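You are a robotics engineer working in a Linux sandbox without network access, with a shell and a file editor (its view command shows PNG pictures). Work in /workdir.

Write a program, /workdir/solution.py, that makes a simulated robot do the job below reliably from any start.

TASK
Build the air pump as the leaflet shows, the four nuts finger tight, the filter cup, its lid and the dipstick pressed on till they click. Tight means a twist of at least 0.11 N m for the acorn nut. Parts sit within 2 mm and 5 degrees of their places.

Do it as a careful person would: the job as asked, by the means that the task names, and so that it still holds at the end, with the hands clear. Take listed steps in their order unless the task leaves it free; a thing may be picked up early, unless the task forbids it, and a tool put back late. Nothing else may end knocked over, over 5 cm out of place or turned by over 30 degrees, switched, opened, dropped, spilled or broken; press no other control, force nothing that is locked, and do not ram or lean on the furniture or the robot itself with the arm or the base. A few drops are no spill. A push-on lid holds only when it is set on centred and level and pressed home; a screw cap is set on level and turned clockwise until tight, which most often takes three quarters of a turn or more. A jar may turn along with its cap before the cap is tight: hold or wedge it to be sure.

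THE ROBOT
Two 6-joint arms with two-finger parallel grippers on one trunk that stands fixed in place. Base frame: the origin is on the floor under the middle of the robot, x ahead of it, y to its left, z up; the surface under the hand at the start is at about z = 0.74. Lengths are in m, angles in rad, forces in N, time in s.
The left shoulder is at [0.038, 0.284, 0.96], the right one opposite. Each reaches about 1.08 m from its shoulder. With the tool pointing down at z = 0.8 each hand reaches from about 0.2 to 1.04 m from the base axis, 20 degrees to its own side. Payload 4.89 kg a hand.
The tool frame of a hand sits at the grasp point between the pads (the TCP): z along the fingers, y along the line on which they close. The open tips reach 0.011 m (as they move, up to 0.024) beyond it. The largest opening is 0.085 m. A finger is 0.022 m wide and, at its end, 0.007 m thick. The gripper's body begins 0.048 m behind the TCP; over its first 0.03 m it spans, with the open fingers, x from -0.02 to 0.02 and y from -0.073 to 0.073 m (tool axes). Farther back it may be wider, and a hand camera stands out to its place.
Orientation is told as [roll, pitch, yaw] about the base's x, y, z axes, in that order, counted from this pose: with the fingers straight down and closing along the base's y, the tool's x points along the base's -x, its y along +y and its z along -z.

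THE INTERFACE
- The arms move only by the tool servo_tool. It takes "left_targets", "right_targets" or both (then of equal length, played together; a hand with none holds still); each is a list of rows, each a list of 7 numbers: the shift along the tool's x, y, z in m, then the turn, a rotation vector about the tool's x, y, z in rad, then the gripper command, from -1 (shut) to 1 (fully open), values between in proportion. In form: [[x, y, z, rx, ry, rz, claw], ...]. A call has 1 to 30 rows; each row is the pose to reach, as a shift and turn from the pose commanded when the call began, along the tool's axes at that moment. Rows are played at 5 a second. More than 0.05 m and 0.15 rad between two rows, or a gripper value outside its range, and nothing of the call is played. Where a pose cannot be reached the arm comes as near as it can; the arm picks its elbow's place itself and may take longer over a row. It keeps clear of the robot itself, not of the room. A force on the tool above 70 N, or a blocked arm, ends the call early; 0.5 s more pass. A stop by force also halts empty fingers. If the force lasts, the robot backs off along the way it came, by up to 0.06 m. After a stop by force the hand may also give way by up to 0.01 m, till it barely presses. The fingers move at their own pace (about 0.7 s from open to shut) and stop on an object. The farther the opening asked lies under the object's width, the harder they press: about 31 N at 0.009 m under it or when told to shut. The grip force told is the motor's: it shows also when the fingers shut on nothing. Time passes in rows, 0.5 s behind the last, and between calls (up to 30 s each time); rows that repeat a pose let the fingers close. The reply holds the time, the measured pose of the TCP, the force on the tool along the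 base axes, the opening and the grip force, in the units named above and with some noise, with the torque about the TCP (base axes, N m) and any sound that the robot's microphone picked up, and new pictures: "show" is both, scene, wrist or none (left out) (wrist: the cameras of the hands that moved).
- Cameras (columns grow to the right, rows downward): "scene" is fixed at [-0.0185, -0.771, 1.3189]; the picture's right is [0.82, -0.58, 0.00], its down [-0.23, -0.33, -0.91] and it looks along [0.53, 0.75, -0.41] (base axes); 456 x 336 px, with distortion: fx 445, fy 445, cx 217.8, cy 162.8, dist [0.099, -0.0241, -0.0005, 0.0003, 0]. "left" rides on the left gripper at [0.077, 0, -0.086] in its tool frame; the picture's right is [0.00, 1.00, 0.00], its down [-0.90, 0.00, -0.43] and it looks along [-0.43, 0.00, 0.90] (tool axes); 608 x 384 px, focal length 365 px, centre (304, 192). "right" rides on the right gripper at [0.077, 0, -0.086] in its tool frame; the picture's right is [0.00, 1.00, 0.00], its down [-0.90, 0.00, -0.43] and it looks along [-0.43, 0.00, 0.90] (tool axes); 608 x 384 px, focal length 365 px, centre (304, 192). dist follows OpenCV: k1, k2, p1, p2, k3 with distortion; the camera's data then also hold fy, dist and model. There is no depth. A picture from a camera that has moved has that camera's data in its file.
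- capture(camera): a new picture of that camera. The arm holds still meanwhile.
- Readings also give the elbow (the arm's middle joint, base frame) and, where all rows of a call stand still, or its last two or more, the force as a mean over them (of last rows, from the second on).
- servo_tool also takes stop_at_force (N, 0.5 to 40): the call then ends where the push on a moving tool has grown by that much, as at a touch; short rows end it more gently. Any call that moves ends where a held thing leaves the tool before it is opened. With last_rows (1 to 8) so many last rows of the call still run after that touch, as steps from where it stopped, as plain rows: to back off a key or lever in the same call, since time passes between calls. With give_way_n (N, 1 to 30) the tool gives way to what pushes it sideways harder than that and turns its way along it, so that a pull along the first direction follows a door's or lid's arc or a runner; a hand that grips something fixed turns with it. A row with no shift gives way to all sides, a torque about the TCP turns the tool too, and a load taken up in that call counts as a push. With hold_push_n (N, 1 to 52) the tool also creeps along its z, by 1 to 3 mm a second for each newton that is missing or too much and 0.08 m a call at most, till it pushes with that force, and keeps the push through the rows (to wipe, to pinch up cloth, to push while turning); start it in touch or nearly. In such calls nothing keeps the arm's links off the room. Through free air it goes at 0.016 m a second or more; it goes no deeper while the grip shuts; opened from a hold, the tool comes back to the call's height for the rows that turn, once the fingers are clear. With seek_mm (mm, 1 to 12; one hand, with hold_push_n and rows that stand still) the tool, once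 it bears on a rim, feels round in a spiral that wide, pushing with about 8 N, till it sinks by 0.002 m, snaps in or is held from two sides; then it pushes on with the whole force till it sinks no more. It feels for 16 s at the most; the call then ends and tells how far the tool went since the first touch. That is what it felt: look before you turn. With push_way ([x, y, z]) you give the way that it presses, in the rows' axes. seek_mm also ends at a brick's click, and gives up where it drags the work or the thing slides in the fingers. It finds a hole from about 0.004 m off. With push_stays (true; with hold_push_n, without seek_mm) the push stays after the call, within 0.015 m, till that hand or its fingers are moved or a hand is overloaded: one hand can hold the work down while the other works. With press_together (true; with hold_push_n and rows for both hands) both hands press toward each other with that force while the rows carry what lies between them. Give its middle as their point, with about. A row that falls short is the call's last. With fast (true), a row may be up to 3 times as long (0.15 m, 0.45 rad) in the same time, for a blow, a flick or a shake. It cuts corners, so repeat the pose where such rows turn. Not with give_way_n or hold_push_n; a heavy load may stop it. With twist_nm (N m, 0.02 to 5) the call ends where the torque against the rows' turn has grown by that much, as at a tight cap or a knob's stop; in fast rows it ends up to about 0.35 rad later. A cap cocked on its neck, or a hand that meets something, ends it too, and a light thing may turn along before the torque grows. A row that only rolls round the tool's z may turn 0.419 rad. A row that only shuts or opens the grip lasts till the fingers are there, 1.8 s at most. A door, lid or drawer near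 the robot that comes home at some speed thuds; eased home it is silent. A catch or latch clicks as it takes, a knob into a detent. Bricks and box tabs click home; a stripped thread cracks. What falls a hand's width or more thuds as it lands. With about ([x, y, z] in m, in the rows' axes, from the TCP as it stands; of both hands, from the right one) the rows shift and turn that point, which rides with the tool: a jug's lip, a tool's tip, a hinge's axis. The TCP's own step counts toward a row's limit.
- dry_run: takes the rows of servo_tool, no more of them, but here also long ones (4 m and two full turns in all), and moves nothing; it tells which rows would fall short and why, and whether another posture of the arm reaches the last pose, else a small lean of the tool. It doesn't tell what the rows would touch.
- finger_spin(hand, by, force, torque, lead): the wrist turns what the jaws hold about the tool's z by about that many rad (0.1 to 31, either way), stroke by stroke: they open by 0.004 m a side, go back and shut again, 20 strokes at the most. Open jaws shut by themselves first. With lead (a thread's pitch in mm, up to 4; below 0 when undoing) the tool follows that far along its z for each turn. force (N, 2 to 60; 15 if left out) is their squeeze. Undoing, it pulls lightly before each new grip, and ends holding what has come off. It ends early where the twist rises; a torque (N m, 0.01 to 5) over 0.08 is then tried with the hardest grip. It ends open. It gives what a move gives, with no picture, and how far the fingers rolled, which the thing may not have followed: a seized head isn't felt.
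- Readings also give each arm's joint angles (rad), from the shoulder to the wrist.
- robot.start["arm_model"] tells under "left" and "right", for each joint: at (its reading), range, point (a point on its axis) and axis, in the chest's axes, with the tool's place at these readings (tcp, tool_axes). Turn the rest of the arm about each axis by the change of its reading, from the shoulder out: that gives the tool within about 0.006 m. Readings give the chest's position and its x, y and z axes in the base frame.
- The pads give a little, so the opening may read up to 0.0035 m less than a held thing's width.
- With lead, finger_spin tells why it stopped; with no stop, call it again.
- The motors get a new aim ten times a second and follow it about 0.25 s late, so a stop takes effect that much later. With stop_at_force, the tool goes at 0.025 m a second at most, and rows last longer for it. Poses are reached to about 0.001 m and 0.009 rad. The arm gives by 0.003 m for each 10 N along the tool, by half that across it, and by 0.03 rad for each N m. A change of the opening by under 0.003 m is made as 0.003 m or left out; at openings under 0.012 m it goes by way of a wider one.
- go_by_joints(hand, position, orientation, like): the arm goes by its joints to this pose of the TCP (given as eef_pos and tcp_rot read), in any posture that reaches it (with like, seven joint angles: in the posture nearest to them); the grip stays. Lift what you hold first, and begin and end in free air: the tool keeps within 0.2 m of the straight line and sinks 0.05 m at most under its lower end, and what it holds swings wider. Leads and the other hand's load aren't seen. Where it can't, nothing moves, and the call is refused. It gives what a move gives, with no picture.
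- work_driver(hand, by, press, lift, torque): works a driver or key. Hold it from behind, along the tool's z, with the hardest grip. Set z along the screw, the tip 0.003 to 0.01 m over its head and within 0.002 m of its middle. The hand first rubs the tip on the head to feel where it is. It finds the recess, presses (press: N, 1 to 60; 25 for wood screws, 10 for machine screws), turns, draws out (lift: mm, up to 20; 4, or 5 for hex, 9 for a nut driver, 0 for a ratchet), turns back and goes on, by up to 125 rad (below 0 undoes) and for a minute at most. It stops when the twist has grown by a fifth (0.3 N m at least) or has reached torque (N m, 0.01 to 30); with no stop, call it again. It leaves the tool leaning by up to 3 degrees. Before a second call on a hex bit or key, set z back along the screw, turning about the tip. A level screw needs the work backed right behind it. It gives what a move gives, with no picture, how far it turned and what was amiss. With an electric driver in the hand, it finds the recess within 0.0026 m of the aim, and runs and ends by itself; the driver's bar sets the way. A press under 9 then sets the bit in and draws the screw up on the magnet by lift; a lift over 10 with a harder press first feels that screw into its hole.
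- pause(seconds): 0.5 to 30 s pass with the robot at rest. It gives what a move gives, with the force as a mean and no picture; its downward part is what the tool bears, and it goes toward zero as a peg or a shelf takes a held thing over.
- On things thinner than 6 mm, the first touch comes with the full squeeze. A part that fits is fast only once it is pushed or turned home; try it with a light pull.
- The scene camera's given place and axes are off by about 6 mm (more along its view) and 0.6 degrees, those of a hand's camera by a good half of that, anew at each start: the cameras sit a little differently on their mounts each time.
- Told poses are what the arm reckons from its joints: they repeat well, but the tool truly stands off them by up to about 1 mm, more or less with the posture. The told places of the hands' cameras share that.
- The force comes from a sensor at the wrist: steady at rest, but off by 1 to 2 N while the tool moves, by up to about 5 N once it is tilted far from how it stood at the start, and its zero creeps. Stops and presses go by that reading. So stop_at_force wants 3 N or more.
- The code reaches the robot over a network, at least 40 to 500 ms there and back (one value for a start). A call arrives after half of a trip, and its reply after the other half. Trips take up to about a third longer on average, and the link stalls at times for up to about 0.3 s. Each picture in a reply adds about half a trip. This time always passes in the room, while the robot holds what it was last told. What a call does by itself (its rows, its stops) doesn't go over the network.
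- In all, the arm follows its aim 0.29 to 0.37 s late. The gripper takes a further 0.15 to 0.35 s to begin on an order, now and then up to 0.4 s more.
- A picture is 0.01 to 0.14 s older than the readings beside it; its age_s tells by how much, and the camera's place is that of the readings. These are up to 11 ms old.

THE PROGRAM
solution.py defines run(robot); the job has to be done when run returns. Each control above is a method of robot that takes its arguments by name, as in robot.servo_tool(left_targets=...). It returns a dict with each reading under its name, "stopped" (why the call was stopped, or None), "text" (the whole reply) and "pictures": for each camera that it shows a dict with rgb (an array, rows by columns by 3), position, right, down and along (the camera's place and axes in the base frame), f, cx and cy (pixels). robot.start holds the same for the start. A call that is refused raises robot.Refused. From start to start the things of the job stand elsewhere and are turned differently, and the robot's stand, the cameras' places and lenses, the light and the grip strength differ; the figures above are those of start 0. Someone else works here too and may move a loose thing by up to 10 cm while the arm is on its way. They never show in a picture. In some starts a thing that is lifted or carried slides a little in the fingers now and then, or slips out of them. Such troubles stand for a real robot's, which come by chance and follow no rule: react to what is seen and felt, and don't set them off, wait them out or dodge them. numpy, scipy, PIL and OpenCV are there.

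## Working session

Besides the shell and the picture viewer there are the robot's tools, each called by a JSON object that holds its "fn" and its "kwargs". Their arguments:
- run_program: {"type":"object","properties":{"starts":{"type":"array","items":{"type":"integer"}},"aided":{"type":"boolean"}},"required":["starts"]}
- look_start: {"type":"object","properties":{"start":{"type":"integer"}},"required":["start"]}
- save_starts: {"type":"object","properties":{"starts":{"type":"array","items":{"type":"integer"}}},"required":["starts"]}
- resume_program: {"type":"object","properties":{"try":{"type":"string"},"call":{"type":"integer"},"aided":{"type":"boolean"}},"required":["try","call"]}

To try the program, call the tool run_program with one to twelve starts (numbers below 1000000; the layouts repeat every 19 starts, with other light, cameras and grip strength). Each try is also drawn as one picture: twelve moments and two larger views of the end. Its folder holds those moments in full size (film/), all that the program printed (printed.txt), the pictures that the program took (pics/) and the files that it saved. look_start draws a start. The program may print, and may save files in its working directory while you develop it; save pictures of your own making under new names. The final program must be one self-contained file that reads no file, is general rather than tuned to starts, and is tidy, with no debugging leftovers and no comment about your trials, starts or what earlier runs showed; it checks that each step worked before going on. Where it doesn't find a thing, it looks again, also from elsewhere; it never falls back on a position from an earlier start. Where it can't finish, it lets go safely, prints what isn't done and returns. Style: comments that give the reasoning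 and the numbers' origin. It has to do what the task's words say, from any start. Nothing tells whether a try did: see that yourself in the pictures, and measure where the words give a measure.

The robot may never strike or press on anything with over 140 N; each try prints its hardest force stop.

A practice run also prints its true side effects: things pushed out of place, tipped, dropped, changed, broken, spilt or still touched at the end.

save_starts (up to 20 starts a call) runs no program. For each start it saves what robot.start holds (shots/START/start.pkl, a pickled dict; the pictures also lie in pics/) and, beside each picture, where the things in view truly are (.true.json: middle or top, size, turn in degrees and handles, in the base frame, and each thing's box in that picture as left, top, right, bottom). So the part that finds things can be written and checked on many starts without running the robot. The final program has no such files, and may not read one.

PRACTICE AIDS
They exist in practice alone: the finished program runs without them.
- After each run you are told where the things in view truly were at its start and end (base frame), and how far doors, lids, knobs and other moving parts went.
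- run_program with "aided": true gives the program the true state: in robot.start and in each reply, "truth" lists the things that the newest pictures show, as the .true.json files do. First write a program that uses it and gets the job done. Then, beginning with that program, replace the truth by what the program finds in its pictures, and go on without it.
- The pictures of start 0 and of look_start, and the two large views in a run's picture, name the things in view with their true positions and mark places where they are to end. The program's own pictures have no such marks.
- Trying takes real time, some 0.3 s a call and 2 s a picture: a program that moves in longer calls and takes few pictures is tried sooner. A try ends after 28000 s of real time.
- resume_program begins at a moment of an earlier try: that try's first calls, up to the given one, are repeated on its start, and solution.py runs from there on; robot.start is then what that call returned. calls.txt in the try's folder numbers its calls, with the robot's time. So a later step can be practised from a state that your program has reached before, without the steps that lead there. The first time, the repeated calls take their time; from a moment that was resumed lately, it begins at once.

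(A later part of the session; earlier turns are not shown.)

```bash
cd /workdir && wc -l src/*.py dev/*.py
```

```text
   171 src/a_geometry.py
   325 src/b_arm.py
   384 src/c_vision.py
   139 src/d_parts.py
   240 src/e_bench.py
   225 src/f_grasps.py
   470 src/g_job.py
     3 dev/_state.py
    37 dev/ba.py
     6 dev/build.py
    44 dev/collect0.py
    16 dev/ds.py
    37 dev/env.py
    71 dev/exp1.py
    70 dev/exp2.py
    19 dev/geo.py
    66 dev/lib0.py
   102 dev/log.py
     7 dev/mkresume.py
     9 dev/mont.py
    18 dev/off.py
    72 dev/plan.py
    34 dev/pumpfit.py
    17 dev/reach.py
    21 dev/resume.py
     1 dev/stop.py
    18 dev/t1.py
     7 dev/t10.py
    15 dev/t11.py
     7 dev/t12.py
    16 dev/t13.py
    13 dev/t14.py
     7 dev/t15.py
    12 dev/t16.py
    12 dev/t17.py
     9 dev/t18.py
     7 dev/t19.py
    12 dev/t2.py
     8 dev/t20.py
    21 dev/t21.py
    11 dev/t22.py
    11 dev/t23.py
    13 dev/t24.py
    14 dev/t25.py
    19 dev/t26.py
    15 dev/t27.py
    21 dev/t28.py
    16 dev/t29.py
    61 dev/t3.py
     7 dev/t30.py
     5 dev/t31.py
     8 dev/t32.py
    20 dev/t33.py
    14 dev/t34.py
    21 dev/t35.py
    11 dev/t36.py
    16 dev/t37.py
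    18 dev/t4.py
    13 dev/t5.py
    16 dev/t6.py
    73 dev/t7.py
    31 dev/t8.py
     7 dev/t9.py
  3209 total
```

```bash
cd /workdir && cat src/a_geometry.py src/b_arm.py
```

```text
"""Builds the air pump of the leaflet with two arms and their hand cameras.

The program measures the pump and its own camera mounts, surveys the bench, and then takes the
leaflet's steps in order. Each part is found, looked at closely, gripped, looked at again in the
fingers, set in by feel and checked in a last picture. Lengths are in m, angles in rad, forces in N.
Sizes of parts, bench fittings and gripper were measured in calibrated hand-camera pictures.
"""
import dataclasses
import functools
import itertools
import math

import cv2
import numpy as np
from scipy.spatial import ConvexHull
from scipy.spatial.transform import Rotation

MM = 0.001
DEG = np.pi / 180
UP = np.array([0.0, 0.0, 1.0])
DOWNWARD = np.diag([-1.0, 1.0, -1.0])      # the tool's axes at roll = pitch = yaw = 0


class Failed(Exception):
    """A step cannot be done; the message tells why."""


class Mishap(Exception):
    """A move met something or the part left the fingers; the step may be tried again."""


# ---------------------------------------------------------------------------------------------
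# Geometry. A pose is a 4 x 4 matrix.
# ---------------------------------------------------------------------------------------------
def pose(position=(0, 0, 0), axes=None):
    result = np.eye(4)
    result[:3, 3] = position
    if axes is not None:
        result[:3, :3] = axes
    return result


def turn(x=0.0, y=0.0, z=0.0):
    """The rotation matrix of a rotation vector."""
    return cv2.Rodrigues(np.array([x, y, z], float))[0]


UPRIGHT, ON_SIDE, UPSIDE_DOWN = np.eye(3), turn(x=np.pi / 2), turn(x=np.pi)


def rotation_vector(axes):
    return Rotation.from_matrix(axes).as_rotvec()


def inverse(frame):
    return pose(-frame[:3, :3].T @ frame[:3, 3], frame[:3, :3].T)


def apply(frame, points):
    return np.asarray(points, float) @ frame[:3, :3].T + frame[:3, 3]


def shifted(frame, shift):
    return pose(frame[:3, 3] + shift, frame[:3, :3])


def backed(frame, distance):
    """A tool pose drawn back along its fingers."""
    return shifted(frame, -distance * frame[:3, 2])


def unit(vector):
    return vector / (np.linalg.norm(vector, axis=-1, keepdims=True) + 1e-12)


def heading(angle):
    return np.array([math.cos(angle), math.sin(angle), 0.0])


def bearing(vector):
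    return math.atan2(vector[1], vector[0])


def wrap(angle, period=2 * np.pi):
    return (angle + period / 2) % period - period / 2


def angle_between(a, b):
    return np.arccos(np.clip(unit(a) @ unit(b), -1, 1))


def tool_axes(side, lean=0.0):
    """Fingers down, the camera toward the bearing `side`, the hand leaning that way by `lean`."""
    return turn(z=side + np.pi) @ turn(y=-lean) @ DOWNWARD


class Solids:
    """Boxes with rounded upright edges (a full rounding makes a cylinder) to keep clear of.

    With `slack` they count as that much smaller all round.
    """

    def __init__(self, items, slack=0.0):
        self.slack = slack
        self.into = np.array([inverse(frame) for frame, _, _ in items])
        self.middle = np.array([frame[:3, 3] for frame, _, _ in items])
        self.half = np.array([half for _, half, _ in items], float)
        self.rounding = np.array([rounding for _, _, rounding in items], float)

    def distances(self, points, which=slice(None)):
        """Signed distances, solids by points."""
        into, half, rounding = self.into[which], self.half[which], self.rounding[which, None]
        local = np.abs(points @ into[:, :3, :3].transpose(0, 2, 1) + into[:, None, :3, 3])
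        x, y, z = (local - half[:, None]).transpose(2, 0, 1)
        x, y = x + rounding, y + rounding
        side = np.hypot(np.maximum(x, 0), np.maximum(y, 0)) + np.minimum(np.maximum(x, y), 0) - rounding
        return np.hypot(np.maximum(side, 0), np.maximum(z, 0)) + np.minimum(np.maximum(side, z), 0) + self.slack

    def clearance(self, balls):
        """The least gap to a set of balls (x, y, z, radius), or to each of a stack of sets; 3 cm at most."""
        flat = balls.reshape(-1, 4)
        low, high = flat[:, :3].min(0), flat[:, :3].max(0)
        extent = math.dist(low, high) / 2 + flat[:, 3].max()
        near = np.flatnonzero(self.distances((low + high)[None] / 2)[:, 0] < extent + 0.03)
        gaps = (self.distances(flat[:, :3], near) - flat[:, 3]).min(0, initial=0.03)
        return gaps.reshape(balls.shape[:-1]).min(-1)

    def tops(self, spot, reach):
        """The heights of the level tops that come within `reach` of a spot, seen from above."""
        heights = self.middle[:, 2] + self.half[:, 2]
        near = np.diag(self.distances(np.c_[np.tile(spot[:2], (len(heights), 1)), heights])) < reach
        return heights[near & (self.into[:, 2, 2] > 0.999)]

    def hide(self, eye, points):
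        """Which of the points lie behind a solid; the last 6 mm before a point are not tested."""
        points = np.atleast_2d(points)
        ends = points + 6 * MM * unit(eye - points)
        samples = ends[:, None] + (eye - ends)[:, None] * np.linspace(0, 1, 40)[:, None] ** 1.5
        return (self.distances(samples.reshape(-1, 3)).min(0).reshape(len(points), -1) < 0).any(1)


def block(frame, x, y, z, rounding=0.0):
    """A solid given by its ranges in mm along the axes of `frame`."""
    low, high = np.array([x, y, z], float).T * MM
    return frame @ pose((low + high) / 2), (high - low) / 2, rounding * MM


def post(frame, x, y, radius, z):
    return block(frame, (x - radius, x + radius), (y - radius, y + radius), z, radius)


def box_balls(x, y, z, spacing, radius):
    """Balls over the surface of a box that is given by its ranges; everything in mm."""
    ticks = [np.linspace(low, high, int(np.ceil((high - low) / spacing)) + 1) for low, high in (x, y, z)]
    grid = np.stack(np.meshgrid(*ticks, indexing="ij"), -1)
    shell = np.ones(grid.shape[:3], bool)
    shell[1:-1, 1:-1, 1:-1] = False
    return np.c_[grid[shell], np.full(shell.sum(), radius)] * MM


def rod_balls(start, end, radius, count):
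    start, end = np.append(start, radius), np.append(end, radius)
    return start + (end - start) * (np.arange(count) / (count - 1))[:, None]


def moved_balls(frames, balls):
    """Balls carried to a pose, or to each of a stack of poses."""
    moved = np.empty(frames.shape[:-2] + balls.shape)
    moved[..., :3] = balls[:, :3] @ frames[..., :3, :3].swapaxes(-1, -2) + frames[..., None, :3, 3]
    moved[..., 3] = balls[:, 3]
    return moved
# ---------------------------------------------------------------------------------------------
# The arms
# ---------------------------------------------------------------------------------------------
OPEN = 0.085
# Link lengths of robot.start["arm_model"]: upper arm, forearm, the wrist's side offset, the link
# between the wrist joints, and from the last of them to the TCP.
UPPER_ARM, FOREARM, WRIST_OFFSET, WRIST_LINK, TOOL_LENGTH = 0.425, 0.392, 0.134, 0.1, 0.242
GIVE = 0.0003       # m a newton by which the arm yields along the tool; half of that across it
# The joint ranges, less a margin that also keeps the elbow and the wrist from lying straight.
# Swung inward by more than 1 rad, an arm would come near the other one's shoulder.
JOINT_RANGES = [(-2.0, 1.02), (-1.3, 1.9), (0.2, 2.82), (-1.1, 4.7), (0.3, 2.8), (-3.02, 3.02)]
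# The hand camera's nominal place in the tool frame; its columns are right, down and along.
CAMERA_MOUNT = pose((0.0768, 0, -0.0866), turn(y=-25.45 * DEG) @ turn(z=90 * DEG))


def tip_reach(gap):
    """How far the finger tips stand beyond the TCP: each swings on a link 57.5 mm long."""
    return np.sqrt(0.0575 ** 2 - (gap / 2 - 0.0057) ** 2) - 0.033


@functools.lru_cache(maxsize=64)
def gripper_balls(gap):
    """The hand in the tool frame, in groups. The radii are the safety margins."""
    g, tip = gap / MM / 2, tip_reach(gap) / MM
    finger = np.vstack([box_balls((-11, 11), (g, g + 7.5), (tip - 38, tip), 7.6, 0.3),
                        box_balls((-8, 8), (g + 14, g + 14), (tip - 38, tip - 7), 8, 1)])
    links = np.vstack([box_balls((-19, 19), (g, g + 22), (tip - 42, tip - 42), 13, 3),
                       box_balls((-19, 19), (g + 33, g + 33), (tip - 52, tip - 52), 10, 4),
                       box_balls((-19, 19), (47 + 0.6 * g,) * 2, (-60, -60), 10, 5),
                       box_balls((-19, 19), (60 + 0.25 * g,) * 2, (-95, -75), 10, 5)])
    mirror = np.array([1, -1, 1, 1])
    body = np.vstack([box_balls((-20, 20), (-40, 40), (-85, -63), 14, 6),
                      box_balls((-54, -35), (-18, 18), (-119, -84), 12, 7),     # the box opposite the camera
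                      box_balls((66, 98), (-22, 22), (-114, -84), 12, 7),       # the camera
                      rod_balls((0.04, 0, -0.125), (0.07, 0, -0.11), 0.02, 3),  # its bracket
                      rod_balls((0, 0, -0.12), (0, 0, -0.26), 0.047, 7)])
    return [np.vstack([finger, finger * mirror]), np.vstack([links, links * mirror]), body]


class Arm:
    """One arm: its kinematics, its commanded pose and its moves."""

    def __init__(self, robot, name):
        self.robot, self.name = robot, name
        self.side = 1 if name == "left" else -1
        # The left arm is the right one's mirror image, so one set of formulas serves both.
        self.mirror = np.diag([1.0, -self.side, 1.0, 1.0])
        shoulder = np.add(robot.start["chest position"], robot.start["arm_model"][name]["point"][0])
        self.shoulder = apply(self.mirror, shoulder)
        self.reply = robot.start
        self.offset = np.zeros(3)      # added to its readings, so that both arms agree on the pump's place
        self.mount = CAMERA_MOUNT
        self.aim = self.measured
        self.opening = self.gap
        self.sureness = 0              # free moves since the commanded pose was last unknown
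        self.load = None               # balls round the held part, in the tool frame
        self.unloaded = np.zeros(3)
        self.bound_for = self.aim      # the goal of its last travel
        self.shunned = []              # goals that led to a mishap
        self.clicks = 0                # how many were heard in its moves

    def reading(self, what):
        return self.reply[f"{self.name}_{what}"]

    @property
    def measured(self):
        axes = Rotation.from_euler("xyz", self.reading("tcp_rot")).as_matrix() @ DOWNWARD
        return pose(self.offset + self.reading("eef_pos"), axes)

    @property
    def gap(self):
        return self.reading("finger_gap")

    def joints(self, tool, margin=0.0):
        """The six joint angles for a tool pose, elbow up, or None where it is out of reach."""
        tool = self.mirror @ tool @ self.mirror
        wrist = tool[:3, 3] - TOOL_LENGTH * tool[:3, 2] - self.shoulder
        radius = math.hypot(wrist[0], wrist[1])
        if radius < WRIST_OFFSET + 0.08:
            return None
        pan = bearing(wrist) - math.asin(WRIST_OFFSET / radius)
        out, across = (np.array([heading(pan), heading(pan + np.pi / 2)]) @ tool[:3, :3]).tolist()
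        pitch = math.atan2(-out[2], -tool[2, 2])
        link = [math.cos(pitch) * out[axis] - math.sin(pitch) * tool[2, axis] for axis in (0, 1)]
        far = math.sqrt(radius ** 2 - WRIST_OFFSET ** 2) - WRIST_LINK * math.cos(pitch)
        high = wrist[2] + WRIST_LINK * math.sin(pitch)
        bend = (far ** 2 + high ** 2 - UPPER_ARM ** 2 - FOREARM ** 2) / (2 * UPPER_ARM * FOREARM)
        if abs(bend) >= 1:
            return None
        elbow = math.acos(bend)
        lift = math.atan2(far, high) - math.atan2(FOREARM * math.sin(elbow), UPPER_ARM + FOREARM * bend)
        angles = (pan, lift, elbow, lift + elbow - pitch, math.acos(max(-1, min(1, across[2]))),
                  math.atan2(link[1], -link[0]))
        inside = all(low + margin < angle < high - margin for angle, (low, high) in zip(angles, JOINT_RANGES))
        return np.array(angles) if inside else None

    def forward(self, angles):
        """The tool pose at these joint angles, and balls round the forearm and the wrist."""
        pan, lift, elbow, tilt, swing, roll = angles
        out, across = heading(pan), heading(pan + np.pi / 2)

        def limb(angle):
            return math.sin(angle) * out + math.cos(angle) * UP

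        pitch = lift + elbow - tilt
        link = limb(pitch + np.pi / 2)
        z = math.cos(swing) * across - math.sin(swing) * limb(pitch)
        third = -math.cos(swing) * limb(pitch) - math.sin(swing) * across
        x, y = -math.cos(roll) * link - math.sin(roll) * third, math.sin(roll) * link - math.cos(roll) * third
        bend = self.shoulder + UPPER_ARM * limb(lift)
        end = bend + FOREARM * limb(lift + elbow)
        first = end + WRIST_OFFSET * across
        second = first + WRIST_LINK * link
        tool = pose(second + TOOL_LENGTH * z, np.array([x, y, z]).T)
        balls = np.vstack([rod_balls(bend, end, 0.06, 8), rod_balls(end - 0.02 * across, first, 0.06, 5),
                           rod_balls(first - 0.02 * link, second, 0.055, 4)])
        return self.mirror @ tool @ self.mirror, moved_balls(self.mirror, balls)

    def clearance(self, tool, hand, solids):
        """The least gap of the hand (groups of balls) and the arm to the solids; -1 if out of reach."""
        angles = self.joints(tool)
        if angles is None:
            return -1.0
        links = self.forward(angles)[1]
        # The hand must not fold back onto its own forearm either.
        body = apply(tool, [(0, 0, 0), (0, 0, -0.08), (0.08, 0, -0.1)])
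        least = 1.0 if np.linalg.norm(body[:, None] - links[:10, :3], axis=2).min() > 0.12 else -1.0
        for balls in [moved_balls(tool, group) for group in hand] + [links]:
            least = min(least, solids.clearance(balls))
            if least < -0.01:
                break
        return least

    def strain(self, tool):
        """How awkward a pose is: 0 with a level wrist and a well bent elbow, more where it went wrong before."""
        angles = self.joints(tool, 0.08)     # the margin leaves room for small moves from there
        if angles is None:
            return np.inf
        pan, lift, elbow, tilt, swing, roll = angles.tolist()
        tried = sum(math.dist(tool[:3, 3], other[:3, 3]) < 0.08 and np.linalg.norm(tool - other) < 0.6
                    for other in self.shunned)
        if tried > 2:
            return np.inf
        return ((lift + elbow - tilt) ** 2 + 0.5 * (swing - np.pi / 2) ** 2 + 0.03 * roll ** 2
                + 2 * max(0.0, 0.8 - elbow, pan - 0.7) + max(0.0, elbow - 2.4) + 4 * tried)

    def escape(self, end, height, hand, solids):
        """The corners of a free way up to a height: upright, along the fingers, with a step aside or slanting off."""
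        def free(a, b):
            return all(self.clearance(tool, hand, solids) > least for tool in line(a, b, 0.018)[1:])

        rise = height - end[2, 3]
        if rise < MM:
            return [end]
        least = min(0.003, self.clearance(end, hand, solids) - 0.002)
        ways = [UP, -end[:3, 2] / max(0.4, -end[2, 2])]
        sides = [heading(side) for side in np.arange(8) * np.pi / 4]
        for first in [min(rise, 0.03) * way for way in ways] + [0.005 * UP + 0.035 * side for side in sides]:
            bend = shifted(end, first)
            for second in ways + [UP + 0.4 * side for side in sides] if free(end, bend) else ():
                top = shifted(bend, max(0, rise - first[2]) * second)
                if self.clearance(top, hand, solids) > 0.01 and free(bend, top):
                    return [end, bend, top]
        return None

    def path(self, start, goal, solids):
        """Legs of free poses from the start to the goal: direct if that is clear, else up, across and down."""
        def room(tool):
            return self.clearance(tool, hand, solids)

        def across(a, b):
            """A way by the joints. It keeps 12 mm off, but near its ends it may be as tight as they are."""
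            first, last = self.joints(a), self.joints(b)
            count = int(max(np.abs(last - first) / (0.03, 0.04, 0.05, 0.08, 0.08, 0.12))) + 2
            poses = [self.forward(angles)[0] for angles in np.linspace(first, last, count)]
            ends = [(end[:3, 3], room(end) - 0.002) for end in (a, b)]
            free = all(room(tool) > min(0.012, *(gap + 0.1 * math.dist(tool[:3, 3], end) for end, gap in ends))
                       for tool in poses[count // 2:] + poses[:count // 2])
            return poses if free else None

        if self.joints(start) is None or self.joints(goal) is None:
            return None
        hand = gripper_balls(self.opening) + ([] if self.load is None else [self.load])
        for height in min(start[2, 3], goal[2, 3]) + np.array([0, 0.04, 0.08, 0.13, 0.18, 0.24, 0.3, 0.36]):
            up = self.escape(start, height, hand, solids)
            down = up and self.escape(goal, height, hand, solids)
            over = down and across(up[-1], down[-1])
            if over:
                return [up, over, down[::-1]]
        return None

    def travel(self, goal, solids):
        """Goes to a pose through free air."""
        self.bound_for = goal
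        legs = self.path(self.aim, goal, solids)
        if legs is None:
            # Between two awkward postures the way leads by an easy one, high over the bench.
            easy = pose((0.55, 0.25 * self.side, 1.1), DOWNWARD)
            halves = self.path(self.aim, easy, solids), self.path(easy, goal, solids)
            if None in halves:
                self.shunned += [goal] * 2
                raise Mishap(f"the {self.name} hand has no free way")
            legs = halves[0] + halves[1]
        rows = []
        for leg in legs:
            rows.append(leg[0])     # the lagging arm would cut the corner, so it is given a row's time here
            for before, tool in zip(leg, leg[1:]):
                if not small_step(rows[-1], tool) and before is not rows[-1]:
                    rows.append(before)
            rows += leg[1:][-1:]
        self.move(*rows[1:])

    def play(self, poses, **options):
        """Plays up to 30 poses as one call and keeps track of the commanded pose."""
        back = inverse(self.aim)
        claw = float(np.clip(2 * self.opening / OPEN - 1, -1, 1))
        rows = [[*map(float, (back @ tool)[:3, 3]), *map(float, rotation_vector((back @ tool)[:3, :3])), claw]
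                for tool in poses]
        self.note(self.robot.servo_tool(**{self.name + "_targets": rows}, **options))
        if not self.reply["stopped"]:
            self.aim = poses[-1]
            return False
        # After a stop the commanded pose lies on the rows' line, as far along as the tool got.
        passed = [tool for a, b in zip([self.aim] + poses, poses) for tool in line(a, b, 0.2 * MM, 0.002)]
        here = self.measured
        self.aim = min(passed, key=lambda tool: np.linalg.norm(tool[:3, 3] - here[:3, 3])
                       + 0.01 * np.linalg.norm(tool[:3, :3] - here[:3, :3]))
        return True

    def note(self, reply):
        self.reply = reply
        self.clicks += any(sound in str(reply.get("heard")) for sound in ("snap", "click"))

    def move(self, *poses, step=0.04):
        """Straight moves that are to meet nothing."""
        rows = [tool for a, b in zip((self.aim,) + poses, poses) for tool in line(a, b, step)[1:]]
        # Twenty rows turn by less than half a turn, past which a rotation vector would flip.
        for first in range(0, len(rows), 20):
            if self.play(rows[first:first + 20]):
                self.sureness = 0
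                raise Mishap(f"the {self.name} hand was stopped: {self.reply['stopped']}")
        arrived = len(line(self.aim, self.measured, 0.01, 0.06)) == 2
        self.anchor()
        if not arrived:
            raise Mishap(f"the {self.name} hand fell short")

    def anchor(self):
        """Ties the commanded pose to the readings; for free air only, where the arm is not bent.

        The arm comes to rest on a grid of about 1 mm and 9 mrad, so one reading is a poor guess of
        the commanded pose. The readings are averaged, the more the longer nothing has upset it.
        """
        error = inverse(self.aim) @ self.measured
        if np.linalg.norm(error[:3, 3]) > 2.5 * MM or np.linalg.norm(rotation_vector(error[:3, :3])) > 0.02:
            self.sureness = 0
        self.sureness += 1
        self.aim = self.aim @ pose(error[:3, 3] * max(0.25, 1 / self.sureness),
                                   turn(*rotation_vector(error[:3, :3]) * max(0.1, 1 / self.sureness)))

    def settle(self, goal, within=0.5 * MM):
        """Goes to a pose close by, and tries up to three times for the nearest point of the grid."""
        self.move(goal)
        for _ in range(3):
            error = goal[:3, 3] - self.measured[:3, 3]
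            if np.hypot(*error[:2]) < within and abs(error[2]) < 2 * within:
                break
            self.play([shifted(self.aim, 0.8 * error)])

    def feel(self, shift, force, step=4 * MM):
        """Moves in a straight line till the push has grown by `force`; tells whether it did."""
        rows = line(self.aim, shifted(self.aim, shift), step)[1:]
        return any(self.play(rows[first:first + 30], stop_at_force=force) for first in range(0, len(rows), 30))

    def grip(self, opening):
        self.opening = float(np.clip(opening, 0, OPEN))
        self.play([self.aim])

    def force(self):
        """The force on the tool at rest."""
        self.play([self.aim] * 2)
        return np.array(self.reading("mean force"))

    def tare(self):
        """Notes what the sensor reads in free air, as that changes with the load and the hand's tilt."""
        self.unloaded = self.force()

    def ease(self):
        """Takes back a push, so that the hand does not spring when it lets go."""
        for _ in range(4):
            push = self.force() - self.unloaded
            if np.linalg.norm(push) < 2.5:
                break
            along = self.aim[:3, 2]
            self.play([shifted(self.aim, 0.5 * GIVE * (push + (push @ along) * along))])
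        # The arm is no longer bent, so it stands where it is told to.
        self.aim, self.sureness = pose(self.measured[:3, 3], self.aim[:3, :3]), 0

    def press(self, force, **options):
        """Pushes straight down with a force; the push stays till it is eased."""
        aim = self.aim
        self.play([aim] * 6, hold_push_n=force, push_way=[float(part) for part in -aim[2, :3]], **options)
        self.aim = aim

    def picture(self):
        """A view from the hand's camera, once the arm has come to rest."""
        self.play([self.aim] * 2, show="wrist")
        return HandView(self.reply["pictures"][self.name], self.measured[:3, 3], self.gap, self.mount)

    def rebase(self, shift):
        self.offset = self.offset + shift
        self.aim = shifted(self.aim, shift)


def line(a, b, step, swing=0.14):
    """Poses from a to b, both included, no more than `step` and `swing` apart."""
    shift, rotation = b[:3, 3] - a[:3, 3], rotation_vector(a[:3, :3].T @ b[:3, :3])
    count = max(1, int(np.ceil(max(np.linalg.norm(shift) / step, np.linalg.norm(rotation) / swing))))
    return [pose(a[:3, 3] + share * shift, a[:3, :3] @ turn(*share * rotation))
            for share in np.linspace(0, 1, count + 1)]


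def small_step(a, b):
    return len(line(a, b, 0.04)) == 2
```

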